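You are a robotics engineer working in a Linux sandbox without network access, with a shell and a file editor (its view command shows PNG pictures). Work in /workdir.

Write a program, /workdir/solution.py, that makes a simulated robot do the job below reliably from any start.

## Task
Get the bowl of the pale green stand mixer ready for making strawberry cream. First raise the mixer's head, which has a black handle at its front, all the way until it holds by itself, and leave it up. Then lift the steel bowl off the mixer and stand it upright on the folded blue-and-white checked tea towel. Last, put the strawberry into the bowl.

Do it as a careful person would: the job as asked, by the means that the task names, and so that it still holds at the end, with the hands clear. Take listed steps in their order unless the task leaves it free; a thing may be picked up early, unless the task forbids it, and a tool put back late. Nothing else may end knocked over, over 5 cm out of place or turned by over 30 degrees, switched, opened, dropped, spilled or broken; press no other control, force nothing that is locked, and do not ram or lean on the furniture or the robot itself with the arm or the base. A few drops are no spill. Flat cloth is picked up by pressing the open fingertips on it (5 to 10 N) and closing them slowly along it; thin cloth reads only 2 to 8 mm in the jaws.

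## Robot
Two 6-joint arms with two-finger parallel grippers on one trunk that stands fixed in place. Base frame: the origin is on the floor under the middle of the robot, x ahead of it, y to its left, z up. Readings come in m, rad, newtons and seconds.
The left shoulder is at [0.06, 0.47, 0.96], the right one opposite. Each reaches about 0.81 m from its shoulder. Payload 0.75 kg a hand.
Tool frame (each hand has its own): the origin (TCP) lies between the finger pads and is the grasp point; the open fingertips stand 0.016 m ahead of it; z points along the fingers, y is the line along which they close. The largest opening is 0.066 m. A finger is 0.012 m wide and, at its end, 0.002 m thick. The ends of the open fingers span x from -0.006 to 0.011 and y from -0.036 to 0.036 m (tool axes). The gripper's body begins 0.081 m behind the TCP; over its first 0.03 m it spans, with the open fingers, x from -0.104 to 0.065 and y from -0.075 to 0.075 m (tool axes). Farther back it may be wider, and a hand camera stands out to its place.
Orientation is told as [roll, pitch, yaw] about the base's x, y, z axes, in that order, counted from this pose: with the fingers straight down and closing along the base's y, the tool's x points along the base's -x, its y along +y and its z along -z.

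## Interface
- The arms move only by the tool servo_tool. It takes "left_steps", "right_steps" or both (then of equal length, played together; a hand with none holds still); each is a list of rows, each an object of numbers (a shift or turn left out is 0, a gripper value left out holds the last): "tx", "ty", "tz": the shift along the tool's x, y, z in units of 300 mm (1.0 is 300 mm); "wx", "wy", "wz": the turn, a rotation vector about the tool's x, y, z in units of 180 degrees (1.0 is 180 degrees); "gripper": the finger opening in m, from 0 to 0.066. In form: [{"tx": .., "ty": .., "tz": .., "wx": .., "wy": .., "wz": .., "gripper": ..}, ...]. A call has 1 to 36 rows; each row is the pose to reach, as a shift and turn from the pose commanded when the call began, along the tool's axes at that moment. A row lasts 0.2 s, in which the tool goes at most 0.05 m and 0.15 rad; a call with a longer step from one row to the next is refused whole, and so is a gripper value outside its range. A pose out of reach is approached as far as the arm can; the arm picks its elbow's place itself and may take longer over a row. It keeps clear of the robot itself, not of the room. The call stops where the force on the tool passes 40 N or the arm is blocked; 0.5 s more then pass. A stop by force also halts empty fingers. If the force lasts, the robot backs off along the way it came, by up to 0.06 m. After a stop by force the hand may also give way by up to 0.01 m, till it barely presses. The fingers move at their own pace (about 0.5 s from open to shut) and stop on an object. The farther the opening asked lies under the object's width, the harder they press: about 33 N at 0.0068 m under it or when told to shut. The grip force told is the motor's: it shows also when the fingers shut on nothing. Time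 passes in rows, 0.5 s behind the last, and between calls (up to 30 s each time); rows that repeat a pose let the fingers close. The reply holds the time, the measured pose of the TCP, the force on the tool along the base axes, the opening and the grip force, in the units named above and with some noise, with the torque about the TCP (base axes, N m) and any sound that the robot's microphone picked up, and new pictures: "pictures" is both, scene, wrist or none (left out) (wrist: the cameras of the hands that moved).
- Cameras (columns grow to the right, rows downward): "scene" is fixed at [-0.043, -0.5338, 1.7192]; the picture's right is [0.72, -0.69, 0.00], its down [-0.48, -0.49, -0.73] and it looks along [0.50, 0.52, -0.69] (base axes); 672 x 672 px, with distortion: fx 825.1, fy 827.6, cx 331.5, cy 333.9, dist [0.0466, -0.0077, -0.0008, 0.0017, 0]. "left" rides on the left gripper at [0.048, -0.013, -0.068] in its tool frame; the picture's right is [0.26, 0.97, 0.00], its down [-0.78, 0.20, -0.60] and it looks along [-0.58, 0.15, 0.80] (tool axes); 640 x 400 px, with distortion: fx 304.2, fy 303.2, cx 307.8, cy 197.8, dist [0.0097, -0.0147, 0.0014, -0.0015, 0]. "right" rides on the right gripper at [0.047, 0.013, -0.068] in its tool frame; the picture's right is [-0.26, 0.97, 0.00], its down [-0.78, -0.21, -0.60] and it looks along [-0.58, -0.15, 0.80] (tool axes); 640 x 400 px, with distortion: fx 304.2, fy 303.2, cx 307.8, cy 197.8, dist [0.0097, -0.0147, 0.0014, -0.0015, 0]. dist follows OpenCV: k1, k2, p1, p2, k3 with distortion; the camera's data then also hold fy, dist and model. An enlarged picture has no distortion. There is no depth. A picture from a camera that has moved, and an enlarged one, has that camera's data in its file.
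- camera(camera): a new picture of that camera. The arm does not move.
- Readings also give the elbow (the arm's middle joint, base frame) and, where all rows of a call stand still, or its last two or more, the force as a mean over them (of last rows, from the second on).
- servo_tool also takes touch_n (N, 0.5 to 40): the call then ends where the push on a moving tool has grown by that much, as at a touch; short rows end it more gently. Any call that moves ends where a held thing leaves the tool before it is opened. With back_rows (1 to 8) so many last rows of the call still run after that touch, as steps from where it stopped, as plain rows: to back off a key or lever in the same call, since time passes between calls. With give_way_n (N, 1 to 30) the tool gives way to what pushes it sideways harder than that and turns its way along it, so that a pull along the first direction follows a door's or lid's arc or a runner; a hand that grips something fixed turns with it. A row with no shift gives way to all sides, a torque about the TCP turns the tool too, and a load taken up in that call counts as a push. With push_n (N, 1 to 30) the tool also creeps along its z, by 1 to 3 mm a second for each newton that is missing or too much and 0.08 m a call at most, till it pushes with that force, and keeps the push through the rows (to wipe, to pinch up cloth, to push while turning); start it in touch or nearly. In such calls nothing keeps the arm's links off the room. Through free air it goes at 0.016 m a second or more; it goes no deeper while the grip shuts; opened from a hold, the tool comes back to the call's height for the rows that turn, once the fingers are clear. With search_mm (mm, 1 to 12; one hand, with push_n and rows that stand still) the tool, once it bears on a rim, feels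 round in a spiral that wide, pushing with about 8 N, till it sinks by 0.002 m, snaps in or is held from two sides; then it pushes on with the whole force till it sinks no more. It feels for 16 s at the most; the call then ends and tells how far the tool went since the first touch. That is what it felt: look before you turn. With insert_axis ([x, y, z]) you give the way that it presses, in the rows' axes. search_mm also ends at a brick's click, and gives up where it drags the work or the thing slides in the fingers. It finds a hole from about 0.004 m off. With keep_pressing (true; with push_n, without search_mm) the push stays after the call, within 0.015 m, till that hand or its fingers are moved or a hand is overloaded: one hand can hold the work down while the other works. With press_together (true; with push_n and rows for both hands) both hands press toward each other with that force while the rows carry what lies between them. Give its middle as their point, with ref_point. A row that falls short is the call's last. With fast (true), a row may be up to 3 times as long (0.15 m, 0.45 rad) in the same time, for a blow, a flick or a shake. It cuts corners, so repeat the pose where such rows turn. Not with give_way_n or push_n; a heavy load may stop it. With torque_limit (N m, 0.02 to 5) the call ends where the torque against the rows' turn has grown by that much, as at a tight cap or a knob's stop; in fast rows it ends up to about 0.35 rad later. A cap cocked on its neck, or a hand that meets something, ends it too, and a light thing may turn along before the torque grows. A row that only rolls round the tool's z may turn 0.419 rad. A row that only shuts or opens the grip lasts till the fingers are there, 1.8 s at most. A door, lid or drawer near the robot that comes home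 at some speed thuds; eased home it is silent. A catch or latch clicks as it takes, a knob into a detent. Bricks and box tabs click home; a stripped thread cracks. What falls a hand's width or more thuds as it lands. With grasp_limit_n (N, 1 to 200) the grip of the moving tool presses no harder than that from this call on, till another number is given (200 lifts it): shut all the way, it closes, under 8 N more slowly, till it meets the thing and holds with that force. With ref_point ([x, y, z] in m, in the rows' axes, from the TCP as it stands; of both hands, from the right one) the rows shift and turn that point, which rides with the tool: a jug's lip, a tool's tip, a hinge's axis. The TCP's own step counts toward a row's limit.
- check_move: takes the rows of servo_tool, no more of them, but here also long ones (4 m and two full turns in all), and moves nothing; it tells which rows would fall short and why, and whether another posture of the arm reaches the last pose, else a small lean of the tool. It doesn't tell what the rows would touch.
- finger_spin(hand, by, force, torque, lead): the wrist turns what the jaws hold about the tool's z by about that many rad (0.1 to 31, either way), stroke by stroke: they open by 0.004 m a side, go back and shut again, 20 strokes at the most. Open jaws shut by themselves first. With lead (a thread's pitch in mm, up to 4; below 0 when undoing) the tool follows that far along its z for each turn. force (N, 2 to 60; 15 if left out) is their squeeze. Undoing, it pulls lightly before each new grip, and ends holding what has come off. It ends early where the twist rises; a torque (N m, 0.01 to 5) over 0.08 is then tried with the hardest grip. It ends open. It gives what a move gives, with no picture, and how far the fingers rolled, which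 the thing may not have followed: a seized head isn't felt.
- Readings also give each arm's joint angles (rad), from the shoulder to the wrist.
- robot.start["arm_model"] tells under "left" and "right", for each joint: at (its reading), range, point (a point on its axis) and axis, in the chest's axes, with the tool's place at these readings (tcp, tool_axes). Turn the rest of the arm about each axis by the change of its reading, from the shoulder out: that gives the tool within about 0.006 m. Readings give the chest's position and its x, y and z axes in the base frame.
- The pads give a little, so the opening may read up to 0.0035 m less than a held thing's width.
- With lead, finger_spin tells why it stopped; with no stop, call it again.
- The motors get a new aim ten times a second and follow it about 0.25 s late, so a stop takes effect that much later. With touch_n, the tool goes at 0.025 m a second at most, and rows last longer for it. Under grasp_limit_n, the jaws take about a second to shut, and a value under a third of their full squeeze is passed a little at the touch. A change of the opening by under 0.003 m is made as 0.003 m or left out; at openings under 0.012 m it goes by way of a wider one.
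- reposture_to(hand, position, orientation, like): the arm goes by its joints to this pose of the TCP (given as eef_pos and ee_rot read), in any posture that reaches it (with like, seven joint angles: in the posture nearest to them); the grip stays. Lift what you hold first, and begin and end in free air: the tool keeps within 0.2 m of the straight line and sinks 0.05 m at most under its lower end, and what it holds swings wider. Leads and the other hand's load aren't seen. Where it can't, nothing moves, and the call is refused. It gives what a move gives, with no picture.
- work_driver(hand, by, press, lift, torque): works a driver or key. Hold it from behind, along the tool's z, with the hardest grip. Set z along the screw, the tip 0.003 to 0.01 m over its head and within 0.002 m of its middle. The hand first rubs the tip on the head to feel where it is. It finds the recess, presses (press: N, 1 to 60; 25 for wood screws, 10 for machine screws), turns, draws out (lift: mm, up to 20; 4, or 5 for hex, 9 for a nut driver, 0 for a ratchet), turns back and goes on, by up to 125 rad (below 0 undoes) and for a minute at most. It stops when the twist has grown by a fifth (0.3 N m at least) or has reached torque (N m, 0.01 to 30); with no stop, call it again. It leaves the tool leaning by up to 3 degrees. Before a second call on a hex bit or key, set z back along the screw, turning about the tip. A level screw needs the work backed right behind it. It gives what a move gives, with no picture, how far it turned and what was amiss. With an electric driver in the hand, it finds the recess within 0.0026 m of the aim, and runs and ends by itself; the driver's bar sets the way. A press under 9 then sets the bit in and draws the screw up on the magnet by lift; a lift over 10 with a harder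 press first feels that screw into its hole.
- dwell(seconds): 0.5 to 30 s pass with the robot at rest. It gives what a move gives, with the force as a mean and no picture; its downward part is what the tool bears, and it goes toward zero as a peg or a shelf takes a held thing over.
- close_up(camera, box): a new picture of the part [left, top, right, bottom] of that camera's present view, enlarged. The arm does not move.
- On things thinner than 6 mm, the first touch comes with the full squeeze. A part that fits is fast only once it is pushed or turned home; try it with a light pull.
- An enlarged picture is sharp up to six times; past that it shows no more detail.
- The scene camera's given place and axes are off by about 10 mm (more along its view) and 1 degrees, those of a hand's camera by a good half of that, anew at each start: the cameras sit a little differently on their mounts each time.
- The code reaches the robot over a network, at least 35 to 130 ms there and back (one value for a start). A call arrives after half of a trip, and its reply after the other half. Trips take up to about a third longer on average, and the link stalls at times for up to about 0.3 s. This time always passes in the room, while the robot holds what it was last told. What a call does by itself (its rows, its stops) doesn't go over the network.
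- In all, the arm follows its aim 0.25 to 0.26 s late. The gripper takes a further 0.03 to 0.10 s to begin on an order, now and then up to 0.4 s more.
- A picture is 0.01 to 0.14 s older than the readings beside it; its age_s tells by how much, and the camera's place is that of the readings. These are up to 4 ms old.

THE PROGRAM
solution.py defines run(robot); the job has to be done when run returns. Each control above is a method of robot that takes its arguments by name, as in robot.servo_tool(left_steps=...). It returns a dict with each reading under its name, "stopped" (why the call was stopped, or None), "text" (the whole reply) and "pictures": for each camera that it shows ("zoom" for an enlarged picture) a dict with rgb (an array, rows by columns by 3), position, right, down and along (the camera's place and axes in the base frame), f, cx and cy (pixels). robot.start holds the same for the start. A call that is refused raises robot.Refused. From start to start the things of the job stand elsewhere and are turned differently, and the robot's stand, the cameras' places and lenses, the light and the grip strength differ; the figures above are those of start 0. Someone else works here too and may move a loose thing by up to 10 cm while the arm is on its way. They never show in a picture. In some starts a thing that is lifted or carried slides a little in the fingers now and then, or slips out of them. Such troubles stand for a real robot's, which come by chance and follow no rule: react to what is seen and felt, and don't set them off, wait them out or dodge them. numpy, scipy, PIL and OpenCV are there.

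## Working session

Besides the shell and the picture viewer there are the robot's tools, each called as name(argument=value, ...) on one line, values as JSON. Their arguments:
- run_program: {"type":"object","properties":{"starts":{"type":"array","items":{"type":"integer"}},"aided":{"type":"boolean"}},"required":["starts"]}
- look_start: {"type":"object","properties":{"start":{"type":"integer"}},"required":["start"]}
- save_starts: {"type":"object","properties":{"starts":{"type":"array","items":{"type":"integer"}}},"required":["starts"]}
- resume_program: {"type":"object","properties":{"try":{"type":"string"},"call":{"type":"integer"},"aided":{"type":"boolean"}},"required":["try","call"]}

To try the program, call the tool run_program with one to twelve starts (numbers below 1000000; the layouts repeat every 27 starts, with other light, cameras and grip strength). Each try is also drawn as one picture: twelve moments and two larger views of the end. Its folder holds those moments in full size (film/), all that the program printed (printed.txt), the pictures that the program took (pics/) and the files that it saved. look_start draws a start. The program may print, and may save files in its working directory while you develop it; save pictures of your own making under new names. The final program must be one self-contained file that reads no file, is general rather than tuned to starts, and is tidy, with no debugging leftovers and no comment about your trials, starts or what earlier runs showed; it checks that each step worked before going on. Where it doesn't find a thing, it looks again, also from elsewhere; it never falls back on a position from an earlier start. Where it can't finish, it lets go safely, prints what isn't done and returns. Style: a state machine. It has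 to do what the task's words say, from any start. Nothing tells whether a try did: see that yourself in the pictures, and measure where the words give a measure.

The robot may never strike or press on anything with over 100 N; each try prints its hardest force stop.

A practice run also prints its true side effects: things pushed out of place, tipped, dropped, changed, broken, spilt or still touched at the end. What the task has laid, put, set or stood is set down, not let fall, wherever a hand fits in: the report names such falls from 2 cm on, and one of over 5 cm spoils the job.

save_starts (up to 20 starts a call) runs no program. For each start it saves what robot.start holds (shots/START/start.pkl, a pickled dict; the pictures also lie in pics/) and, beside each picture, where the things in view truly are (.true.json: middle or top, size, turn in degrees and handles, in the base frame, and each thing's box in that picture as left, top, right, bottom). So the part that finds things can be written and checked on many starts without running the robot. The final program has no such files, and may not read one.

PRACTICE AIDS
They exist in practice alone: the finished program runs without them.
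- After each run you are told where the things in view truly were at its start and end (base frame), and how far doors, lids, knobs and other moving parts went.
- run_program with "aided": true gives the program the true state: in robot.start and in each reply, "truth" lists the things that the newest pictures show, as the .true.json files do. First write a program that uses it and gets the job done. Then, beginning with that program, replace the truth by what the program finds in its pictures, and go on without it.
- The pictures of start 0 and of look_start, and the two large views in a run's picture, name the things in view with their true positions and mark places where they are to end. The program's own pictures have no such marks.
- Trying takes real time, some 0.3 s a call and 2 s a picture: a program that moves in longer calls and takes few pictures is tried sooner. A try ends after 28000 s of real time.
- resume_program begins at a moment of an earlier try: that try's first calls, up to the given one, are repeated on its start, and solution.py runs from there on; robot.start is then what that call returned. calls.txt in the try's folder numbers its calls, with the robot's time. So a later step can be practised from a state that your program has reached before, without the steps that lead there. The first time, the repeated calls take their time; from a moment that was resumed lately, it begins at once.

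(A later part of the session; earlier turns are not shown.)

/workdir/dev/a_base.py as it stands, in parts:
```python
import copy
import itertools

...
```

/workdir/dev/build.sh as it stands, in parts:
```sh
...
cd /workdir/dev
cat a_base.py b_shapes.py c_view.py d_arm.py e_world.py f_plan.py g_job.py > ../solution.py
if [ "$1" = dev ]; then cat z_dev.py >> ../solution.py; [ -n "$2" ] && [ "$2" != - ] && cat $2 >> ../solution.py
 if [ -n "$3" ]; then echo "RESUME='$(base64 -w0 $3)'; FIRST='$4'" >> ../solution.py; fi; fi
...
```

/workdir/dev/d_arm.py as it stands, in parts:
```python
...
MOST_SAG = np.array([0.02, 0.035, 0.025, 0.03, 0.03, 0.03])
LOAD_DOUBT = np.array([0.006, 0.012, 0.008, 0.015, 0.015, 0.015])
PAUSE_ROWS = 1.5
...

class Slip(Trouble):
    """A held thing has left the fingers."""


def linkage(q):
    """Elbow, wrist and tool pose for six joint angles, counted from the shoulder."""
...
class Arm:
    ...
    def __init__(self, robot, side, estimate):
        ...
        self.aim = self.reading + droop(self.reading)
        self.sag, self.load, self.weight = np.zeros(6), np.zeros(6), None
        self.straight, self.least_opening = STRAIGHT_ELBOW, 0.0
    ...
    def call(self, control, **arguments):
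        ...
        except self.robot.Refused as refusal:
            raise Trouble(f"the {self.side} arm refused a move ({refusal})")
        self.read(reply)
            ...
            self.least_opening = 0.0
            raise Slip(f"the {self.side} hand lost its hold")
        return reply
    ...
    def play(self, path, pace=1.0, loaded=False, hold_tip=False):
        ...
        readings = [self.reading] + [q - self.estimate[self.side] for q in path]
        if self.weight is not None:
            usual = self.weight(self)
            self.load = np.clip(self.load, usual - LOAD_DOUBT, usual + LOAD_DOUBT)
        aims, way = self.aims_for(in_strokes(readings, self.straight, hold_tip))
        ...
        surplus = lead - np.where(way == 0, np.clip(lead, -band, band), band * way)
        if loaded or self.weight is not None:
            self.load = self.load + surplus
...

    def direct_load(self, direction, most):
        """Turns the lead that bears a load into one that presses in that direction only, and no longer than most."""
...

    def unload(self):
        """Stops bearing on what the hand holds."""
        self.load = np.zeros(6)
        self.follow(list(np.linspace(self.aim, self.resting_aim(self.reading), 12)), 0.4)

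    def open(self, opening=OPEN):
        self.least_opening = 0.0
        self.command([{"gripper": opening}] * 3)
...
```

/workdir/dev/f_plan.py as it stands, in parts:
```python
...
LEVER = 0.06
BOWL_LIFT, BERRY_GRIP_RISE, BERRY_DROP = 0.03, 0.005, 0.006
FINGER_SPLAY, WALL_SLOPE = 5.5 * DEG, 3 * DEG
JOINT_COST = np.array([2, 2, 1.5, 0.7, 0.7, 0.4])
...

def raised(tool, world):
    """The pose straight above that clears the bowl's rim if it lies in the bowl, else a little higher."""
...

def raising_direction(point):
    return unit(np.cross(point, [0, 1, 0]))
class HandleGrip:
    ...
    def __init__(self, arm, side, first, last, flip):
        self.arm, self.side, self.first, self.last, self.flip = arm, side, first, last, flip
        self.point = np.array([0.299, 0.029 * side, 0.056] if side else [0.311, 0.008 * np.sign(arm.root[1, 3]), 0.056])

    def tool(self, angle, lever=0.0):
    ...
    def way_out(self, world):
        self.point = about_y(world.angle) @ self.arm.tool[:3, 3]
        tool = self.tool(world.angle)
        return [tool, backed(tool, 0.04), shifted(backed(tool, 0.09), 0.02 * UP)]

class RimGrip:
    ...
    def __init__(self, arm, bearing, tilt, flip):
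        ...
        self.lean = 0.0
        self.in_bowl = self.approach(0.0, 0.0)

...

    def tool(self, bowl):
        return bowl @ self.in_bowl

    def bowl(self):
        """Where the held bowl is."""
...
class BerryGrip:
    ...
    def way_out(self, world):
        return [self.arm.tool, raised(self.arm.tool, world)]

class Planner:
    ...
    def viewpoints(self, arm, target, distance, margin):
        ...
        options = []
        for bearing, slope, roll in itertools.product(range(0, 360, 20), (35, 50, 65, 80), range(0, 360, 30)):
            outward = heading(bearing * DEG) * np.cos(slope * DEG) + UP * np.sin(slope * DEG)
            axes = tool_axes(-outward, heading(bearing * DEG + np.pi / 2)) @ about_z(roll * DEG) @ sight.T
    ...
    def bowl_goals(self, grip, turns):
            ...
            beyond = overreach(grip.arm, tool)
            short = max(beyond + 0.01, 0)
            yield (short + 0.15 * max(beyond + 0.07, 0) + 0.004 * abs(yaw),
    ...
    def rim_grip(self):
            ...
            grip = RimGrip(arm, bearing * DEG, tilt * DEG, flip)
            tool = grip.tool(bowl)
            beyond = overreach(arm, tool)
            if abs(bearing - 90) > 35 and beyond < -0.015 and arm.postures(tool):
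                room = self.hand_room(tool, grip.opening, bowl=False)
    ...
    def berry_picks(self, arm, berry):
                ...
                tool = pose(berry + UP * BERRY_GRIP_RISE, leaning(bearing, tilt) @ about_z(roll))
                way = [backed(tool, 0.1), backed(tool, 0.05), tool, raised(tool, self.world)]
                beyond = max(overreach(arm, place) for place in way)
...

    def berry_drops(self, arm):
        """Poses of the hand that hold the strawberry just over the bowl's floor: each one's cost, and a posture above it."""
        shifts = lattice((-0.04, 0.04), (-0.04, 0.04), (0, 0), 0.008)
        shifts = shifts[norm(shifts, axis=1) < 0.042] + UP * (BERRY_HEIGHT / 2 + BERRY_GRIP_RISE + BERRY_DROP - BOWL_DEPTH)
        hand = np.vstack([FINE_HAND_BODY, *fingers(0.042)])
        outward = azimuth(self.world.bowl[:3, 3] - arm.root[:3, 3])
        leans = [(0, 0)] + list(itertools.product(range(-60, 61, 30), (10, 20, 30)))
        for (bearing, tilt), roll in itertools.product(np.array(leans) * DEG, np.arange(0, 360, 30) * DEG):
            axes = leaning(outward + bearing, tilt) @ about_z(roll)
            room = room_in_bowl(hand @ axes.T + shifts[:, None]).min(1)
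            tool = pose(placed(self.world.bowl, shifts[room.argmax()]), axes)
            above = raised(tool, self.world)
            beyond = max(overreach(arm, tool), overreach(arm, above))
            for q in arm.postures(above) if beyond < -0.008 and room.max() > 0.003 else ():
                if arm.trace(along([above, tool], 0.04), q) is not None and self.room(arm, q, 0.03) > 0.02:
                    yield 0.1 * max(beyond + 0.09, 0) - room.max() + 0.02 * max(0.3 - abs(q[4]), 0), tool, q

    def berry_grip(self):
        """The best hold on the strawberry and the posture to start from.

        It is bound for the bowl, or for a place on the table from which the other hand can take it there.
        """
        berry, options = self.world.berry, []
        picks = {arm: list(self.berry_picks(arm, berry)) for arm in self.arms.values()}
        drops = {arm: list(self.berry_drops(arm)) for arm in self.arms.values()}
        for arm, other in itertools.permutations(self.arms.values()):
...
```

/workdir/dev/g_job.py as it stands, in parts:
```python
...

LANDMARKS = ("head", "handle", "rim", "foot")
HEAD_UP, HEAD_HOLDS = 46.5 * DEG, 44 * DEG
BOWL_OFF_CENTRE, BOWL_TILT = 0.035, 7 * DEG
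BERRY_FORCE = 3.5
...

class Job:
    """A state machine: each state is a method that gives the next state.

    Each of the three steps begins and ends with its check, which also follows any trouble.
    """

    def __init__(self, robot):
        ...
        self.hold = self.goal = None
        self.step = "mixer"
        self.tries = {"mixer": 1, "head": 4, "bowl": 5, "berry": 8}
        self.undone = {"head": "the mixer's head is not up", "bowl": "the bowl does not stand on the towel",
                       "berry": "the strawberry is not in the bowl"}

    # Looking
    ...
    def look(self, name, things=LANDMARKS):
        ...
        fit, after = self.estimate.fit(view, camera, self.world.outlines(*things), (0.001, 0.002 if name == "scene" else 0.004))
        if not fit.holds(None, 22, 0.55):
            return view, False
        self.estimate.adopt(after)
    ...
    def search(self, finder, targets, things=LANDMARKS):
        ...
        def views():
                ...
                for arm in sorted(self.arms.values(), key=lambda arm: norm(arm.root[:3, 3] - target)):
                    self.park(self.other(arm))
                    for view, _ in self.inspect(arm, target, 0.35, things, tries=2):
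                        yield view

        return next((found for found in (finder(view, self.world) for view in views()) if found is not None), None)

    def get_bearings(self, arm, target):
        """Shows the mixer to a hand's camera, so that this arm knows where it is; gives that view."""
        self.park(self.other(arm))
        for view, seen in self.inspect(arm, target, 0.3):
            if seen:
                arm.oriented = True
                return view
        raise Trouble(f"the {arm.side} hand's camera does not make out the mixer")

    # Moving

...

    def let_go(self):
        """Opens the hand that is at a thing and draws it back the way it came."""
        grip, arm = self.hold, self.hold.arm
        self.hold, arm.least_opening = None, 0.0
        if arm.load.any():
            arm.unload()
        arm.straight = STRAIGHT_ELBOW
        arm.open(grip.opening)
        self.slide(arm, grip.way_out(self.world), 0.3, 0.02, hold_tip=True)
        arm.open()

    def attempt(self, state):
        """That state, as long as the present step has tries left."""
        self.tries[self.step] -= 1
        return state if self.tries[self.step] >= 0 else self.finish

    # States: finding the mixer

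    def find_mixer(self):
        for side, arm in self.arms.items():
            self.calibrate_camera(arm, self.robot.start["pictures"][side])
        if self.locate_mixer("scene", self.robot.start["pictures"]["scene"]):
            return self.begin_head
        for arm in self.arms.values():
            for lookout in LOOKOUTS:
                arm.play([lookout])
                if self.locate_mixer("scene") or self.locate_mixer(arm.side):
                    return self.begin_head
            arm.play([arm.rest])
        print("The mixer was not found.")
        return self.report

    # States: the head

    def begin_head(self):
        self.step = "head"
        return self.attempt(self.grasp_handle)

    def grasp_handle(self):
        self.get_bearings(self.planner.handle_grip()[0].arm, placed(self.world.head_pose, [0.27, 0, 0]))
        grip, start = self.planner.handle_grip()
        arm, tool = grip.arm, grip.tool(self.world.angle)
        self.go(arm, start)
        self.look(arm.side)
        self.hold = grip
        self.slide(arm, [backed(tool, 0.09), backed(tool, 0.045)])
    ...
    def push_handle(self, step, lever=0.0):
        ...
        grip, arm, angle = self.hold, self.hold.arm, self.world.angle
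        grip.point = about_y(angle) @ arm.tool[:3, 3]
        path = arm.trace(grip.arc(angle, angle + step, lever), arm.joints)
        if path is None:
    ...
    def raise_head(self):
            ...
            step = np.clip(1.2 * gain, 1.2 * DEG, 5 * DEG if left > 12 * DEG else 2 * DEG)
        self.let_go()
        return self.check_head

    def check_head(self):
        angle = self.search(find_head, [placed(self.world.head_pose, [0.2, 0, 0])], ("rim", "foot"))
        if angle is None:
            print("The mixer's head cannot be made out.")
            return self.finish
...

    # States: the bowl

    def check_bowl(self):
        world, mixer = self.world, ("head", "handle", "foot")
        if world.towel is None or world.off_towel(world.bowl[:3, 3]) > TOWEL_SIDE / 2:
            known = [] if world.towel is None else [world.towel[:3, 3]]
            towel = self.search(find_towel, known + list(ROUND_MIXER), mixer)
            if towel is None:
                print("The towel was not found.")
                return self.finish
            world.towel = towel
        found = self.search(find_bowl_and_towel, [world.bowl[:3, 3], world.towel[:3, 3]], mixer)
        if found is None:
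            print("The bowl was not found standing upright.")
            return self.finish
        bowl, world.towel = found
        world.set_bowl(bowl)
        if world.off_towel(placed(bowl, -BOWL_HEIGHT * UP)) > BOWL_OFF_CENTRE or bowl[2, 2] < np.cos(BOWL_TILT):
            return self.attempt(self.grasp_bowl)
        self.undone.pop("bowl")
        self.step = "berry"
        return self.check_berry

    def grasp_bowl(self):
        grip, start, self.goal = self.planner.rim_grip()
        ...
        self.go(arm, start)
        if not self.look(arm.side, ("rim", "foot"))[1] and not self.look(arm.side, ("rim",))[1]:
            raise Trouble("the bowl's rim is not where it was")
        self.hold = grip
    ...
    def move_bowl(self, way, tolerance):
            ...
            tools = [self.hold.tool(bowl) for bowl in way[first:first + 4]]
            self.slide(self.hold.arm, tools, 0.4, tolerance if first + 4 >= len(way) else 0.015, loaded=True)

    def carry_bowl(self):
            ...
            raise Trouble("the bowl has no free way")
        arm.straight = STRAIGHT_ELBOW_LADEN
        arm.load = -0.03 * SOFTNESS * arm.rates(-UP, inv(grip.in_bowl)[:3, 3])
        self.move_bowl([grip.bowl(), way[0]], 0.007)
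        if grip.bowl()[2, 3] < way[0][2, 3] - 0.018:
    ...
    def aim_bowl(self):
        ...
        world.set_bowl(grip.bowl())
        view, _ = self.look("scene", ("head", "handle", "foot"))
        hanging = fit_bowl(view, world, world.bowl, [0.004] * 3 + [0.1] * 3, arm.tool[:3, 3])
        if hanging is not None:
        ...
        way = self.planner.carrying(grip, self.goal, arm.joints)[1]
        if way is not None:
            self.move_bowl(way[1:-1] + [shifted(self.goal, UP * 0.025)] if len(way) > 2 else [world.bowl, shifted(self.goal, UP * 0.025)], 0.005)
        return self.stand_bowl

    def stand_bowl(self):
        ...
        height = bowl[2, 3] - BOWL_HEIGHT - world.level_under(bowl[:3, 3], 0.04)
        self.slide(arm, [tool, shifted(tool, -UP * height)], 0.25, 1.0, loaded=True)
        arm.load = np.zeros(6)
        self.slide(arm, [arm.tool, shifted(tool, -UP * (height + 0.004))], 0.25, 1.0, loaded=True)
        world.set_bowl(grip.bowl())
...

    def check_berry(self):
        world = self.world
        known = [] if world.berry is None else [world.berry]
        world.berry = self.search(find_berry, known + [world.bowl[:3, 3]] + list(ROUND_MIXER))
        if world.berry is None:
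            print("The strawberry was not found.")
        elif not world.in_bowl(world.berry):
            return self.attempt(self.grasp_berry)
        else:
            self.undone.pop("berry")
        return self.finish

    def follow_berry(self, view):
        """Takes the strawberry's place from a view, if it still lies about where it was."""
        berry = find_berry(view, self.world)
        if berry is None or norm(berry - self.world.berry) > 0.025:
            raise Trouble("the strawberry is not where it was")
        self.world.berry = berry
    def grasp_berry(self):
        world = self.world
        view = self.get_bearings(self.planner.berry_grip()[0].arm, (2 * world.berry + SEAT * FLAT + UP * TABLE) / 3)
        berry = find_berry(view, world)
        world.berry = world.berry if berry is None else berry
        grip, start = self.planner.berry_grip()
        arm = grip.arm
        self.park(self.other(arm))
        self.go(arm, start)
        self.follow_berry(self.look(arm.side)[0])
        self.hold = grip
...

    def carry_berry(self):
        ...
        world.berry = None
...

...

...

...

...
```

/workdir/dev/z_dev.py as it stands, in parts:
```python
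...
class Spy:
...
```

```bash
cd /workdir/dev; cat > ed.py <<'EOF'
class Ed:
    def __init__(s, f): s.f = f; s.s = open(f).read()
    def rep(s, a, b):
        assert s.s.count(a) == 1, (s.s.count(a), a)
        s.s = s.s.replace(a, b); return s
    def span(s, a, b, new):
        i = s.s.index(a); j = s.s.index(b, i + 1) if b else len(s.s)
        s.s = s.s[:i] + new + s.s[j:]; return s
    def save(s): open(s.f, 'w').write(s.s)
EOF
python - <<'EOF'
from ed import Ed
e=Ed('a_base.py').rep('import copy\n','import contextlib\nimport copy\n').save()
e=Ed('d_arm.py')
e.rep('self.sag, self.load, self.weight = np.zeros(6), np.zeros(6), None','self.sag, self.load, self.burden = np.zeros(6), np.zeros(6), None')
e.rep('''        if self.weight is not None:
            usual = self.weight(self)
''','''        if self.burden is not None:
            usual = self.usual_load()
''').rep('if loaded or self.weight is not None:','if loaded or self.burden is not None:')
e.rep('''LOAD_DOUBT =''','''BOWL_LOAD = np.array([0.03, 0.03, 0.018, 0.06, 0.06, 0.33])
LOAD_DOUBT =''')
e.rep('''    def direct_load(''','''    def usual_load(self):
        return BOWL_LOAD * self.rates(UP, self.burden)

    def take_up(self, burden):
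        """Bears the bowl's weight, which hangs at that point of the tool frame."""
        self.burden, self.straight = burden, STRAIGHT_ELBOW_LADEN
        self.load = self.usual_load()

    def put_down(self):
        self.burden, self.load = None, np.zeros(6)

    def direct_load(''')
e.span('    def unload(self)','    def open(','''    def unload(self):
        """Stops bearing on what the hand holds."""
        if self.load.any():
            self.put_down()
            self.follow(list(np.linspace(self.aim, self.resting_aim(self.reading), 12)), 0.4)

''')
e.rep('''class Slip(Trouble):
    """A held thing has left the fingers."""


''','').rep('raise Slip(','raise Trouble(')
e.save()

e=Ed('f_plan.py')
e.rep('BOWL_LIFT, BERRY_GRIP_RISE, BERRY_DROP = 0.03, 0.005, 0.006','BOWL_LIFT, BERRY_GRIP_RISE, BERRY_DROP = 0.025, 0.005, 0.012')
e.rep('FINGER_SPLAY, WALL_SLOPE = 5.5 * DEG, 3 * DEG','FINGER_SPLAY, WALL_SLOPE, BOWL_SAG = 5.5 * DEG, 3 * DEG, 7 * DEG')
e.span('def raised(','def raising_direction','''def way_up(tool):
    """The way on which a hand leaves the strawberry's place, on the table or in the bowl."""
    higher = shifted(tool, 0.05 * UP)
    return [tool, higher, backed(higher, 0.1)]


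''')
e.rep('self.in_bowl = self.approach(0.0, 0.0)','self.in_bowl = self.approach(0.0, BOWL_SAG)')
e.rep('''    def tool(self, bowl):
        return bowl @ self.in_bowl
''','''    def tool(self, bowl):
        """The hand's pose that holds the bowl so; it leans outward by as much as the bowl sags in the pinch."""
        return bowl @ self.in_bowl
''')
e.rep('return [self.arm.tool, raised(self.arm.tool, world)]','return way_up(self.arm.tool)')
e.rep('''        for bearing, slope, roll in itertools.product(range(0, 360, 20), (35, 50, 65, 80), range(0, 360, 30)):
''','''        slopes = (70, 85) if self.world.bowl_hull.distance(target) < -0.01 else (35, 50, 65, 80)
        for bearing, slope, roll in itertools.product(range(0, 360, 20), slopes, range(0, 360, 30)):
''')
e.rep('short = max(beyond + 0.01, 0)','short = max(beyond + 0.018, 0)')
e.rep('''            tool = grip.tool(bowl)
            beyond = overreach(arm, tool)
''','''            tool = bowl @ grip.approach(0.0, 0.0)
            beyond = overreach(arm, tool)
''')
e.rep('way = [backed(tool, 0.1), backed(tool, 0.05), tool, raised(tool, self.world)]','way = [backed(tool, 0.1), backed(tool, 0.05)] + way_up(tool)[:2]')
e.span('    def berry_drops(','    def berry_grip(','''    def berry_drops(self, arm):
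        """Poses that hold the strawberry just over the bowl's floor: each one's cost, and a posture above it."""
        shifts = lattice((-0.048, 0.048), (-0.048, 0.048), (0, 0), 0.008)
        height = BERRY_HEIGHT / 2 + BERRY_GRIP_RISE + BERRY_DROP - BOWL_DEPTH
        shifts = shifts[norm(shifts, axis=1) < 0.049] + UP * height
        tips = fingers(BerryGrip.opening).reshape(-1, 3)

        def room_at(axes, places):
            body, fingertips = (room_in_bowl(part @ axes.T + places[:, None]).min(1) for part in (FINE_HAND_BODY, tips))
            return np.minimum(body, fingertips + 0.008)

        outward = azimuth(self.world.bowl[:3, 3] - arm.root[:3, 3])
        leans = [(0, 0)] + list(itertools.product(range(-60, 61, 30), (10, 17, 24, 31, 38)))
        for (bearing, tilt), roll in itertools.product(np.array(leans) * DEG, np.arange(0, 360, 30) * DEG):
            axes = leaning(outward + bearing, tilt) @ about_z(roll)
            shift = shifts[(np.minimum(room_at(axes, shifts), 0.02) - 0.03 * norm(shifts[:, :2], axis=1)).argmax()]
            room = room_at(axes, np.array([place[:3, 3] for place in along(way_up(pose(shift, axes)), 0.02)])).min()
            way = way_up(pose(placed(self.world.bowl, shift), axes))[::-1]
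            beyond = max(overreach(arm, place) for place in way)
            for q in arm.postures(way[0]) if beyond < -0.008 and room > 0.005 else ():
                if arm.trace(along(way, 0.04), q) is not None and self.room(arm, q, 0.03) > 0.02:
                    strain = 0.1 * max(beyond + 0.07, 0) + 0.02 * max(0.3 - abs(q[4]), 0)
                    yield strain + 2 * (0.02 - min(room, 0.02)), way[-1], q

''')
e.save()
EOF
cat > p6.py <<'EOF'
from p4 import *
for n in (0, 1, 2, 3, 6, 11):
    job = setup(n); P = job.planner; t = time.time()
    g, q, goal = P.rim_grip()
    print(n, g.arm.side, 'b', round(g.bearing/DEG), 't', round(g.tilt/DEG), g.flip, 'lean', round(g.lean/DEG), 'goal', ((goal[:3, 3]-job.world.towel[:3, 3])[:2]*1e3).round(), round(azimuth(goal[:3, 0])/DEG), 'over', round(overreach(g.arm, g.tool(job.world.bowl))*1e3), round(overreach(g.arm, g.tool(goal))*1e3), 'entry', round(P.rim_entry(g)*1e3), 'carry', round(1e3*P.carrying(g, goal, g.arm.trace(g.way_in(job.world.bowl), q)[-1])[0]), q.round(1), round(time.time()-t, 1))
    job.world.set_bowl(pose(job.world.towel[:3,3]+UP*(TOWEL_HEIGHT+BOWL_HEIGHT), goal[:3,:3])); goal=job.world.bowl
    for arm in job.arms.values():
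        t = time.time(); d = sorted(P.berry_drops(arm), key=lambda o: o[0]); t1 = time.time()-t
        for c, tool, q in d[:2]: print('    drop', arm.side, round(c*1e3), ((tool[:3, 3]-goal[:3, 3])*1e3).round(), 'tilt', round(np.arccos(-tool[2, 2])/DEG), [round(overreach(arm, x)*1e3) for x in way_up(tool)], 'body', [round(1e3*room_in_bowl(placed(inv(goal)@x,FINE_HAND_BODY)).min()) for x in along(way_up(tool),.04)],'fing', round(1e3*room_in_bowl(placed(inv(goal)@tool,fingers(.046).reshape(-1,3))).min()), q.round(1), len(d), round(t1, 1))
EOF
python p6.py
```

```text
0 right b 270 t 50 1 lean 0 goal [23.  6.] 45 over -65 -18 entry 7 carry 19 [ 0.8  0.3  1.6 -0.4  0.4  0.4] 3.6
    drop left 1 [ -28.   17. -105.] tilt 24 [-82, -76, -92] body [-5, -4, 1, 14, 42, 72] fing 8 [-0.5  0.4  1.4 -0.   0.9  0.1] 189 2.6
    drop left 2 [ -34.    0. -105.] tilt 24 [-87, -81, -91] body [-6, -5, 1, 14, 42, 72] fing 7 [-0.6  0.4  1.4  0.3  1.  -0.7] 189 2.6
1 left b 270 t -40 1 lean 30 goal [0. 0.] 0 over -114 -358 entry 20 carry 6 [-0.3  0.1  1.9 -1.1  0.6 -0.8] 1.4
    drop left 2 [  24.   16. -105.] tilt 24 [-243, -235, -233] body [19, 20, 21, 26, 43, 72] fing 17 [-0.3 -0.   2.  -0.3  0.8  0.9] 213 2.5
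    drop left 2 [  24.   16. -105.] tilt 24 [-243, -235, -233] body [19, 20, 21, 26, 43, 72] fing 17 [-0.3 -0.   2.   2.8 -0.8 -2.3] 213 2.5
2 right b 345 t -50 1 lean 0 goal [0. 0.] 45 over -115 -81 entry 12 carry 11 [ 1.   0.6  1.1 -0.8  1.7 -1.1] 8.7
    drop left 5 [ -23.   23. -105.] tilt 24 [-44, -39, -57] body [-3, -2, 1, 15, 42, 72] fing 9 [-0.7  0.6  1.1 -0.   1.   0. ] 118 2.6
    drop left 5 [ -28.    6. -105.] tilt 24 [-50, -45, -57] body [-3, -2, 1, 13, 42, 72] fing 11 [-0.8  0.6  1.1  0.3  1.1 -0.7] 118 2.6
3 right b 0 t -50 1 lean 0 goal [0. 0.] 45 over -106 -42 entry 12 carry 18 [ 1.   0.6  1.2 -0.9  1.5 -1.2] 5.1
    drop left 4 [ -40.    6. -105.] tilt 31 [-111, -106, -127] body [-10, -9, -6, 6, 27, 56] fing 3 [-0.7  0.4  1.6  0.4  0.8 -0.8] 187 2.8
    drop left 4 [ -40.    6. -105.] tilt 31 [-111, -106, -127] body [-10, -9, -6, 6, 27, 56] fing 3 [-0.7  0.4  1.6 -2.7 -0.8  2.3] 187 2.8
6 right b 0 t -50 1 lean 0 goal [0. 0.] 45 over -107 -49 entry 12 carry 18 [ 0.9  0.5  1.3 -0.9  1.4 -1.3] 4.4
    drop left 5 [ -40.    6. -105.] tilt 31 [-62, -58, -81] body [-11, -10, -6, 6, 27, 56] fing 3 [-0.7  0.5  1.3  0.4  0.9 -0.8] 103 2.5
    drop left 5 [ -40.    6. -105.] tilt 31 [-62, -58, -81] body [-11, -10, -6, 6, 27, 56] fing 3 [-0.7  0.5  1.3 -2.8 -0.9  2.4] 103 2.5
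11 right b 270 t 50 1 lean 0 goal [17.  3.] 45 over -64 -18 entry 7 carry 19 [ 0.7  0.3  1.6 -0.2  0.3  0.1] 2.9
    drop left 6 [ -28.   17. -105.] tilt 24 [-33, -27, -46] body [-6, -5, 1, 14, 42, 72] fing 8 [-0.5  0.6  1.  -0.   1.   0.1] 97 2.2
    drop left 7 [ -34.   23. -105.] tilt 31 [-48, -44, -75] body [-11, -10, -6, 6, 27, 56] fing 3 [-0.5  0.5  1.3 -0.   0.8  0.1] 97 2.2
```

```bash
cd /workdir/dev; python - <<'EOF'
from ed import Ed
e=Ed('f_plan.py')
e.rep('way = way_up(pose(placed(self.world.bowl, shift), axes))[::-1]','way = way_up(pose(self.world.bowl[:3, 3] + shift, axes))[::-1]')
e.rep('0.012\nFINGER_SPLAY','0.01\nFINGER_SPLAY')
e.save()
EOF
python p6.py | grep drop
```

```text
    drop left 1 [  -8.   32. -107.] tilt 24 [-72, -67, -84] body [20, 21, 23, 29, 43, 70] fing 13 [-0.6  0.5  1.3 -0.   0.9  0. ] 184 2.5
    drop left 3 [ -24.   24. -107.] tilt 24 [-65, -60, -71] body [19, 20, 23, 30, 43, 70] fing 12 [-0.7  0.5  1.2  0.3  1.1 -0.7] 184 2.5
    drop left 2 [  16.   32. -107.] tilt 24 [-244, -236, -241] body [19, 20, 23, 31, 44, 71] fing 11 [-0.4 -0.1  2.1  0.   0.7 -0. ] 209 2.5
    drop left 2 [  24.   16. -107.] tilt 24 [-243, -235, -234] body [19, 20, 22, 25, 41, 70] fing 15 [-0.3 -0.   2.  -0.4  0.8  0.9] 209 2.5
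    drop left 6 [   0.   32. -107.] tilt 24 [-36, -31, -50] body [19, 20, 22, 28, 42, 70] fing 13 [-0.7  0.6  1.1  0.   1.  -0. ] 104 2.4
    drop left 7 [  16.   32. -107.] tilt 24 [-26, -21, -33] body [19, 20, 23, 31, 44, 71] fing 11 [-0.7  0.7  0.9 -0.3  1.2  0.7] 104 2.4
    drop left 5 [ -16.   24. -107.] tilt 24 [-76, -70, -81] body [17, 18, 21, 25, 41, 70] fing 15 [-0.8  0.5  1.3  0.3  1.  -0.7] 183 2.2
    drop left 5 [ -16.   24. -107.] tilt 24 [-76, -70, -81] body [17, 18, 21, 25, 41, 70] fing 15 [-0.8  0.5  1.3 -2.9 -1.   2.4] 183 2.2
    drop left 9 [ -16.   24. -107.] tilt 24 [-27, -22, -34] body [18, 19, 21, 25, 41, 70] fing 15 [-0.8  0.7  0.9  0.3  1.2 -0.7] 104 2.1
    drop left 9 [ -16.   24. -107.] tilt 24 [-27, -22, -34] body [18, 19, 21, 25, 41, 70] fing 15 [-0.8  0.7  0.9 -2.9 -1.2  2.5] 104 2.1
    drop left 7 [  -8.   32. -107.] tilt 24 [-23, -18, -37] body [19, 20, 22, 29, 42, 70] fing 13 [-0.6  0.7  1.  -0.   1.1  0. ] 79 2.3
    drop left 9 [ -24.   24. -107.] tilt 24 [-16, -11, -24] body [18, 19, 22, 29, 43, 70] fing 12 [-0.7  0.7  0.8  0.2  1.2 -0.6] 79 2.3
```

```bash
cd /workdir; sed -n '/== raise_head/,/== check_bowl/p' runs/027_start7/log.txt | python3 -c "
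import sys,re,numpy as np
for l in sys.stdin:
    m=re.search(r'#(\d+) .*F=\[(.*?)\] w=(\S+).* p \[(.*?)\] q \[(.*?)\]',l)
    if m:
        p=np.array(m.group(4).split(),float); print('#'+m.group(1),'r',round(np.hypot(p[0],p[2])),'y',p[1],'a',round(np.degrees(np.arctan2(p[2],p[0]))-10.6,1),'w',m.group(3),'F',m.group(2),'STOP' if 'FORCE' in l else '', 'q2',m.group(5).split()[2])
    elif l.startswith(('==','Trouble','* find')): print(l[:60].strip())
" | head -70
```

```text
== raise_head call 10 cpu 4 head 0.1 bowl [ 205    0 -116] t
#11 r 303 y -29.0 a 0.0 w 0.0112 F -7.5, 2.3, -8.9  q2 1.19
#12 r 303 y -29.0 a -0.3 w 0.0108 F 16.8, -18.9, -13.1  q2 1.21
#13 r 303 y -29.0 a 0.0 w 0.0112 F 2.5, -5.4, -15.2  q2 1.19
#14 r 303 y -28.0 a 0.8 w 0.0108 F 20.3, -27.6, -19.3  q2 1.19
#15 r 304 y -28.0 a 0.0 w 0.011 F 13.0, -24.6, -22.5  q2 1.18
#16 r 305 y -27.0 a 5.2 w 0.0112 F -3.8, -6.8, -22.2  q2 1.16
#17 r 305 y -25.0 a 5.6 w 0.0112 F 15.6, -29.1, -17.3  q2 1.15
#18 r 306 y -23.0 a 10.7 w 0.0112 F -6.2, -4.5, -22.3  q2 1.14
#19 r 308 y -21.0 a 11.0 w 0.011 F 13.6, -26.9, -13.6  q2 1.13
#20 r 307 y -20.0 a 15.3 w 0.0112 F -0.7, -9.8, -17.9  q2 1.12
#21 r 308 y -18.0 a 15.8 w 0.011 F 12.5, -25.6, -12.1  q2 1.11
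#22 r 310 y -17.0 a 20.3 w 0.0112 F 12.9, -26.8, -12.7  q2 1.1
#23 r 311 y -14.0 a 20.8 w 0.011 F 15.1, -27.9, -11.0  q2 1.08
#24 r 312 y -12.0 a 25.0 w 0.0112 F 12.0, -24.4, -11.1  q2 1.06
Trouble: the left hand lost its hold.
== recover call 25 cpu 4 head 28.3 bowl [ 205    1 -116] til
#26 r 334 y -11.0 a 29.3 w 0.0 F 1.8, 0.5, -6.3  q2 0.99
#27 r 335 y -11.0 a 29.6 w 0.024 F 1.6, -0.8, -4.9  q2 0.99
#28 r 355 y -84.0 a 33.7 w 0.024 F 16.4, -15.4, 3.6  q2 1.23
#29 r 363 y -105.0 a 35.0 w 0.024 F 14.8, -14.8, 3.8  q2 1.26
#30 r 350 y -100.0 a 31.9 w 0.024 F -0.1, -0.9, 5.0  q2 1.29
#31 r 348 y -99.0 a 31.8 w 0.066 F 2.4, -1.5, 0.9  q2 1.29
== check_head call 31 cpu 4 head 28.3 bowl [ 205    1 -116]
* find_head 28.2
== grasp_handle call 32 cpu 5 head 28.3 bowl [ 205    1 -116
#33 r 330 y -183.0 a 37.3 w 0.066 F 2.3, -1.9, -6.6  q2 1.19
#35 r 309 y -118.0 a 28.1 w 0.066 F -1.0, -2.0, 4.9  q2 1.44
#37 r 309 y -73.0 a 28.5 w 0.066 F -13.7, 12.6, -4.1  q2 1.3
#39 r 310 y -72.0 a 28.4 w 0.04 F -12.2, 11.2, -4.1  q2 1.3
#40 r 307 y -59.0 a 28.2 w 0.04 F -14.2, 12.2, -4.0  q2 1.26
#41 r 304 y -27.0 a 28.3 w 0.04 F -13.1, 10.6, -2.6  q2 1.13
#42 r 304 y -27.0 a 28.3 w 0.0106 F -12.0, 9.8, 0.2  q2 1.13
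== raise_head call 42 cpu 5 head 28.3 bowl [ 205    1 -116]
#43 r 304 y -27.0 a 28.1 w 0.011 F 22.9, -20.2, 3.7  q2 1.14
#44 r 304 y -28.0 a 28.5 w 0.0108 F 2.4, 1.2, 0.9 STOP q2 1.15
#45 r 304 y -28.0 a 28.8 w 0.011 F 3.8, -4.0, -7.8  q2 1.13
#46 r 303 y -29.0 a 29.0 w 0.0108 F 25.6, -22.9, -1.4  q2 1.14
#47 r 304 y -29.0 a 29.7 w 0.011 F 21.4, -24.8, -3.7  q2 1.14
#48 r 304 y -29.0 a 32.8 w 0.011 F 15.2, -21.5, -7.1  q2 1.13
#49 r 303 y -29.0 a 34.5 w 0.0108 F 18.5, -21.2, -4.0  q2 1.15
#50 r 305 y -29.0 a 37.9 w 0.011 F 14.7, -19.0, -5.7  q2 1.14
#51 r 304 y -29.0 a 39.3 w 0.0108 F 15.6, -19.8, -3.6  q2 1.16
#52 r 305 y -29.0 a 43.2 w 0.011 F 17.8, -20.7, -2.0  q2 1.16
#53 r 305 y -28.0 a 43.9 w 0.011 F 15.4, -19.4, -3.8  q2 1.18
#54 r 305 y -29.0 a 49.5 w 0.0114 F 15.2, -13.5, -3.8  q2 1.18
#55 r 305 y -28.0 a 49.7 w 0.011 F 10.7, -14.2, -2.9  q2 1.2
#56 r 305 y -28.0 a 50.0 w 0.011 F -7.2, 4.4, -6.4  q2 1.19
#57 r 305 y -28.0 a 50.0 w 0.011 F -20.9, 16.1, -19.8  q2 1.18
#58 r 305 y -28.0 a 49.9 w 0.024 F 6.8, -4.9, 3.9  q2 1.18
#59 r 340 y -120.0 a 51.7 w 0.024 F 14.6, -11.0, 5.3  q2 1.41
#60 r 339 y -120.0 a 51.8 w 0.066 F -0.4, 0.8, -1.8  q2 1.41
== check_head call 60 cpu 5 head 50.0 bowl [ 205    1 -116]
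* find_head 49.9
== check_bowl call 61 cpu 6 head 50.0 bowl [ 205    1 -116]
```

```bash
cd /workdir/dev; python - <<'EOF'
from ed import Ed
e=Ed('f_plan.py')
e.rep('''        self.point = np.array([0.299, 0.029 * side, 0.056] if side else [0.311, 0.008 * np.sign(arm.root[1, 3]), 0.056])
''','''        bar, corner = (0.311, 0.008 * np.sign(arm.root[1, 3]), 0.056), (0.299, 0.029 * side, 0.056)
        self.point = self.home = np.array(corner if side else bar)

    def go_on_from(self, angle):
        """Counts from where the hand is now, but does not let a hold on the corner creep off it."""
        self.point = about_y(angle) @ self.arm.tool[:3, 3]
        if self.side:
            self.point = self.home + np.clip(self.point - self.home, [-0.003, -0.003, -1], [0.003, 0.003, 1])
''')
e.rep('''        self.point = about_y(world.angle) @ self.arm.tool[:3, 3]
        tool = self.tool(world.angle)
''','''        self.point = about_y(world.angle) @ self.arm.tool[:3, 3]
        tool = self.tool(world.angle)
''')
e.save()

e=Ed('g_job.py')
e.rep('BOWL_OFF_CENTRE, BOWL_TILT = 0.035, 7 * DEG','BOWL_CENTRED, BOWL_ON_TOWEL, BOWL_TILT = 0.02, 0.04, 6 * DEG')
e.rep('''    Each of the three steps begins and ends with its check, which also follows any trouble.
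''','''    The checks of the three steps lead one to the next. They are gone through after each step and after any trouble.
''')
e.rep('''        self.step = "mixer"
        self.tries = {"mixer": 1, "head": 4, "bowl": 5, "berry": 8}
        self.undone = {"head": "the mixer's head is not up", "bowl": "the bowl does not stand on the towel",
                       "berry": "the strawberry is not in the bowl"}
''','''        self.tries = dict.fromkeys(STEPS, 0)
        self.done = set()
''')
e.rep('''LANDMARKS = ("head", "handle", "rim", "foot")
''','''STEPS = {"head": "raising the mixer's head", "bowl": "standing the bowl on the towel",
         "berry": "putting the strawberry into the bowl"}
MOST_TRIES, MOST_TROUBLES = 7, 25
MIXER = ("head", "handle", "foot")
LANDMARKS = MIXER + ("rim",)
''')
e.rep('''        if not fit.holds(None, 22, 0.55):
''','''        if not (fit.holds(None, 22, 0.55) or fit.holds("rim", 14, 0.75)):
''')
e.span('    def get_bearings(','    # Moving','''    def get_bearings(self, arm, target):
        """Shows the mixer or its bowl to a hand's camera, so that this arm knows where it is."""
        self.park(self.other(arm))
        if not any(seen for _, seen in self.inspect(arm, target, 0.3)):
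            raise Trouble(f"the {arm.side} hand's camera does not make out the mixer")
        arm.oriented = True

''')
e.span('    def let_go(','    # States: finding','''    def let_go(self):
        """Opens the hand that is at a thing and draws it back the way it came."""
        grip, arm = self.hold, self.hold.arm
        self.hold, arm.least_opening = None, 0.0
        arm.unload()
        arm.straight = STRAIGHT_ELBOW
        arm.open(grip.opening)
        for _ in range(2):
            with contextlib.suppress(Trouble):
                self.slide(arm, grip.way_out(self.world), 0.3, 0.02, hold_tip=True)
                break
        arm.open()

    def attempt(self, step, state):
        """The first state of a step that is not done, as long as it has tries left."""
        self.done.discard(step)
        self.tries[step] += 1
        return state if self.tries[step] <= MOST_TRIES else self.finish

    def give_up(self, step, reason):
        print(reason)
        self.done.discard(step)
        return self.finish

''')
e.span('    def find_mixer(','    def grasp_handle(','''    def find_mixer(self):
        for side, arm in self.arms.items():
            self.calibrate_camera(arm, self.robot.start["pictures"][side])
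        if self.locate_mixer("scene", self.robot.start["pictures"]["scene"]):
            return self.attempt("head", self.grasp_handle)
        for arm in self.arms.values():
            for lookout in LOOKOUTS:
                arm.play([lookout])
                if self.locate_mixer("scene") or self.locate_mixer(arm.side):
                    return self.attempt("head", self.grasp_handle)
            arm.play([arm.rest])
        print("The mixer was not found.")
        return self.report

    # States: the head

    def check_head(self):
        angle = self.search(find_head, [placed(self.world.head_pose, [0.2, 0, 0])], ("rim", "foot"))
        if angle is None:
            return self.give_up("head", "The mixer's head cannot be made out.")
        self.world.set_head(np.clip(angle, 0, HEAD_TRAVEL))
        if angle < (HEAD_HOLDS if "head" in self.done or self.tries["head"] > 3 else HEAD_UP):
            return self.attempt("head", self.grasp_handle)
        self.done.add("head")
        return self.check_bowl

''')
e.rep('''        grip.point = about_y(angle) @ arm.tool[:3, 3]
''','''        grip.go_on_from(angle)
''')
e.span('''    def check_head(self):
        angle = self.search(find_head, [placed(self.world.head_pose, [0.2, 0, 0])], ("rim", "foot"))
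        if angle is None:
            print''','    def grasp_bowl(','''    # States: the bowl

    def check_bowl(self):
        world = self.world
        if world.towel is None or world.off_towel(world.bowl[:3, 3]) > TOWEL_SIDE / 2:
            known = [] if world.towel is None else [world.towel[:3, 3]]
            world.towel = self.search(find_towel, known + list(ROUND_MIXER), MIXER)
            if world.towel is None:
                return self.give_up("bowl", "The towel was not found.")
        found = self.search(find_bowl_and_towel, [world.bowl[:3, 3], world.towel[:3, 3]], MIXER)
        if found is None:
            return self.give_up("bowl", "The bowl was not found standing upright.")
        bowl, world.towel = found
        world.set_bowl(bowl)
        allowed = BOWL_ON_TOWEL if "bowl" in self.done or self.tries["bowl"] > 3 else BOWL_CENTRED
        if world.off_towel(placed(bowl, -BOWL_HEIGHT * UP)) > allowed or bowl[2, 2] < np.cos(BOWL_TILT):
            return self.attempt("bowl", self.grasp_bowl)
        self.done.add("bowl")
        return self.finish if "berry" in self.done else self.check_berry

''')
e.rep('''        if not self.look(arm.side, ("rim", "foot"))[1] and not self.look(arm.side, ("rim",))[1]:
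''','''        if not self.look(arm.side, ("rim", "foot"))[1]:
''')
e.rep('''tolerance if first + 4 >= len(way) else 0.015, loaded=True)''','''tolerance if first + 4 >= len(way) else 0.015)''')
e.rep('''        arm.straight = STRAIGHT_ELBOW_LADEN
        arm.load = -0.03 * SOFTNESS * arm.rates(-UP, inv(grip.in_bowl)[:3, 3])
''','''        arm.take_up(placed(inv(grip.in_bowl), -UP * BOWL_HEIGHT / 2))
''')
e.rep('''        view, _ = self.look("scene", ("head", "handle", "foot"))
''','''        view, _ = self.look("scene", MIXER)
''')
e.rep('''        if way is not None:
            self.move_bowl(way[1:-1] + [shifted(self.goal, UP * 0.025)] if len(way) > 2 else [world.bowl, shifted(self.goal, UP * 0.025)], 0.005)
''','''        if way is not None:
            self.move_bowl([world.bowl] + way[1:-1] + [shifted(self.goal, UP * BOWL_LIFT)], 0.005)
''')
e.rep('''        self.slide(arm, [tool, shifted(tool, -UP * height)], 0.25, 1.0, loaded=True)
        arm.load = np.zeros(6)
''','''        self.slide(arm, [tool, shifted(tool, -UP * height)], 0.25, 1.0)
        arm.put_down()
''')
e.rep('''        self.let_go()
        return self.check_bowl
''','''        self.let_go()
        return self.check_head
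''')
e.span('    def check_berry(','    def follow_berry(','''    def check_berry(self):
        world, berry = self.world, None
        inside = placed(world.bowl, -UP * (BOWL_DEPTH - BERRY_HEIGHT / 2))
        known = [] if world.berry is None else [world.berry]
        if known and world.in_bowl(world.berry):
            arm = min(self.arms.values(), key=lambda arm: norm(arm.tool[:3, 3] - inside))
            berry = first_found(find_berry(view, world) for view, _ in self.inspect(arm, inside, 0.3, tries=2))
        world.berry = berry if berry is not None else self.search(find_berry, known + [inside] + list(ROUND_MIXER))
        if world.berry is None:
            return self.give_up("berry", "The strawberry was not found.")
        if not world.in_bowl(world.berry):
            return self.attempt("berry", self.grasp_berry)
        self.done.add("berry")
        self.park(*self.arms.values())
        return self.check_head

''')
e.rep('''        return next((found for found in (finder(view, self.world) for view in views()) if found is not None), None)
''','''        return first_found(finder(view, self.world) for view in views())
''')
e.rep('''class Job:''','''def first_found(results):
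    return next((result for result in results if result is not None), None)


class Job:''')
e.span('''        view = self.get_bearings(self.planner.berry_grip()''','''        self.park(self.other(arm))
        self.go(arm, start)
        self.follow_berry''','''        grip, start = self.planner.berry_grip()
        if not grip.arm.oriented:
            self.get_bearings(grip.arm, world.bowl[:3, 3])
            grip, start = self.planner.berry_grip()
        arm = grip.arm
''')
e.span('    def carry_berry(',None,'''    def carry_berry(self):
        grip, arm, world = self.hold, self.hold.arm, self.world
        self.slide(arm, grip.way_out(world), 0.4, 0.02)
        world.berry = None
        self.go(arm, grip.above, 0.03, 0.6)
        if world.in_bowl(grip.goal[:3, 3]) and not self.look(arm.side)[1]:
            bowl = find_bowl(self.look("scene", MIXER)[0], world)
            if bowl is not None:
                grip.goal = shifted(grip.goal, (bowl - world.bowl)[:3, 3] * FLAT)
                world.set_bowl(bowl)
        top, higher, goal = way_up(grip.goal)[::-1]
        self.slide(arm, [arm.tool, top, higher])
        self.slide(arm, [higher, goal], 0.35, 0.005)
        return self.release_berry

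    def release_berry(self):
        self.world.berry = self.hold.arm.tool[:3, 3]
        self.let_go()
        return self.check_berry

    # States: trouble and the end

    def recover(self):
        """Puts down what is held and frees the hand."""
        grip, world = self.hold, self.world
        if grip is None:
            return self.check_head
        arm, tool = grip.arm, grip.arm.tool
        holding, arm.least_opening = arm.least_opening > 0, 0.0
        if isinstance(grip, RimGrip) and arm.burden is not None:
            if holding:
                return self.stand_bowl
            world.set_bowl(grip.bowl())
        if isinstance(grip, BerryGrip) and holding:
            inside = world.in_bowl(tool[:3, 3])
            floor = world.bowl[2, 3] - BOWL_DEPTH if inside else world.level_under(tool[:3, 3], 0.04)
            self.slide(arm, [tool, shifted(tool, UP * (floor + BERRY_HEIGHT - tool[2, 3]))], 0.3, 0.01)
            return self.release_berry
        self.let_go()
        return self.check_head

    def finish(self):
        for arm in self.arms.values():
            with contextlib.suppress(Trouble):
                self.park(arm)
        return self.report

    def report(self):
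        undone = [words for step, words in STEPS.items() if step not in self.done]
        print("Not done: " + "; ".join(undone) + "." if undone else "Done.")

    def perform(self, state):
        return state()

    def run(self):
        state, troubles = self.find_mixer, 0
        while state:
            try:
                state = self.perform(state)
            except Trouble as trouble:
                print(f"Trouble: {trouble}.")
                troubles += 1
                if not self.tries["head"] or troubles > MOST_TROUBLES + 2:
                    state = self.report
                else:
                    state = self.recover if troubles < MOST_TROUBLES or self.hold else self.finish


def run(robot):
    Job(robot).run()
''')
e.save()

e=Ed('z_dev.py')
e.rep("    try: job.run(getattr(job, FIRST) if RESUME else job.find_mixer)\n","    if RESUME: job.find_mixer = getattr(job, FIRST)\n    try: job.run()\n")
e.rep("        a.__dict__.setdefault('least_opening', 0.0);","        a.__dict__.setdefault('burden', None); a.signs = np.array([-1, 1, 1, -1, 1, -1]) if a.side == 'left' else np.ones(6); a.__dict__.setdefault('least_opening', 0.0);")
e.rep("    s.hold = None\n","    s.hold = None\n    if 'done' not in D['job']: s.done = set(STEPS) - set(s.undone); s.tries = dict(head=1, bowl=0, berry=0)\n")
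e.rep("            if name == 'servo_tool':","            if name == 'reposture_to': print('* skip_to', r['stopped'])\n            if name == 'servo_tool':")
e.rep('''    r = _command(self, rows, **o); print(''','''    try: r = _command(self, rows, **o)
    except Trouble: print(getattr(self.robot, 'line', '')); raise
    print(''')
e.save()
EOF
./build.sh dev; grep -n "raised\|Slip\|self.step\|undone" [a-g]_*.py
```

```text
g_job.py:483:        undone = [words for step, words in STEPS.items() if step not in self.done]
g_job.py:484:        print("Not done: " + "; ".join(undone) + "." if undone else "Done.")
```

run_program(starts=[2,6,11,3], aided=true)

```text
start 2: the program ran to its end; ended at 297 s after 109 calls; force stops 0; side effects: none; picture: runs/031_start2/film.png
truly, at the start (base frame, m): stand mixer head middle [0.637, -0.127, 1.036], turned to -0.0 degrees (shut 0.0, open 50.0); mixer bowl middle [0.593, -0.197, 0.866], turned -45.0 degrees; folded tea towel middle [0.509, 0.057, 0.758], turned -45.0 degrees; hulled strawberry middle [0.381, -0.081, 0.768], turned 86.0 degrees
truly, at the end (base frame, m): stand mixer head middle [0.697, -0.067, 1.111], turned to 49.5 degrees (shut 0.0, open 50.0); mixer bowl middle [0.525, 0.051, 0.842], turned 1.0 degrees; folded tea towel middle [0.509, 0.056, 0.758], turned -45.0 degrees; hulled strawberry middle [0.526, 0.032, 0.791], turned 69.0 degrees; stand mixer beater middle [0.577, -0.187, 1.073], turned to 0.0 degrees (shut 0.0, open 180.0)
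truly, parts that move: stand mixer head turns from 0 (shut) to 50 (open) degrees: -0 at the start, -0 to 50 on the way, 49.5 at the end; stand mixer beater turns from 0 (shut) to 180 (open) degrees: 0 at the start, 0 to 0 on the way, 0 at the end

start 6: the program ran to its end; ended at 182 s after 84 calls; force stops 0; side effects: none; picture: runs/031_start6/film.png
truly, at the start (base frame, m): stand mixer head middle [0.672, -0.091, 1.036], turned to -0.0 degrees (shut 0.0, open 50.0); mixer bowl middle [0.628, -0.161, 0.866], turned -45.0 degrees; folded tea towel middle [0.544, 0.092, 0.758], turned -45.0 degrees; hulled strawberry middle [0.43, -0.04, 0.768], turned 79.0 degrees
truly, at the end (base frame, m): stand mixer head middle [0.732, -0.032, 1.111], turned to 49.4 degrees (shut 0.0, open 50.0); mixer bowl middle [0.574, 0.091, 0.842], turned -4.0 degrees; folded tea towel middle [0.544, 0.092, 0.758], turned -45.0 degrees; hulled strawberry middle [0.43, -0.04, 0.768], turned 79.0 degrees
truly, parts that move: stand mixer head turns from 0 (shut) to 50 (open) degrees: -0 at the start, -0 to 49.4 on the way, 49.4 at the end; stand mixer beater turns from 0 (shut) to 180 (open) degrees: 0 at the start, 0 to 0 on the way, 0 at the end

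start 11: the program ran to its end; ended at 467 s after 149 calls; force stops 19, the hardest at 40 N; side effects: none; picture: runs/031_start11/film.png
truly, at the start (base frame, m): stand mixer head middle [0.708, -0.056, 1.036], turned to -0.0 degrees (shut 0.0, open 50.0); mixer bowl middle [0.663, -0.126, 0.866], turned -45.0 degrees; folded tea towel middle [0.58, 0.127, 0.758], turned -45.0 degrees; hulled strawberry middle [0.421, -0.133, 0.768], turned -112.0 degrees
truly, at the end (base frame, m): stand mixer head middle [0.768, 0.005, 1.112], turned to 49.9 degrees (shut 0.0, open 50.0); mixer bowl middle [0.603, 0.122, 0.842], turned -11.0 degrees; folded tea towel middle [0.58, 0.127, 0.758], turned -45.0 degrees; hulled strawberry middle [0.607, 0.111, 0.791], turned -83.0 degrees
truly, parts that move: stand mixer head turns from 0 (shut) to 50 (open) degrees: -0 at the start, -0 to 50 on the way, 49.9 at the end; stand mixer beater turns from 0 (shut) to 180 (open) degrees: 0 at the start, 0 to 0.1 on the way, 0.1 at the end; stand mixer speed dial turns from 0 (shut) to 120 (open) degrees: 0 at the start, 0 to 0 on the way, 0 at the end

start 3: the program ran to its end; ended at 200 s after 86 calls; force stops 0; side effects: none; picture: runs/031_start3/film.png
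truly, at the start (base frame, m): stand mixer head middle [0.637, -0.056, 1.036], turned to -0.0 degrees (shut 0.0, open 50.0); mixer bowl middle [0.593, -0.126, 0.866], turned -45.0 degrees; folded tea towel middle [0.509, 0.127, 0.758], turned -45.0 degrees; hulled strawberry middle [0.39, -0.134, 0.768], turned 94.0 degrees
truly, at the end (base frame, m): stand mixer head middle [0.695, 0.002, 1.111], turned to 48.5 degrees (shut 0.0, open 50.0); mixer bowl middle [0.536, 0.132, 0.842], turned 8.0 degrees; folded tea towel middle [0.509, 0.127, 0.758], turned -45.0 degrees; hulled strawberry middle [0.39, -0.134, 0.768], turned 94.0 degrees
truly, parts that move: stand mixer head turns from 0 (shut) to 50 (open) degrees: -0 at the start, -0 to 48.5 on the way, 48.5 at the end; stand mixer beater turns from 0 (shut) to 180 (open) degrees: 0 at the start, 0 to 0 on the way, 0 at the end; stand mixer speed dial turns from 0 (shut) to 120 (open) degrees: 0 at the start, 0 to 0 on the way, 0 at the end
```

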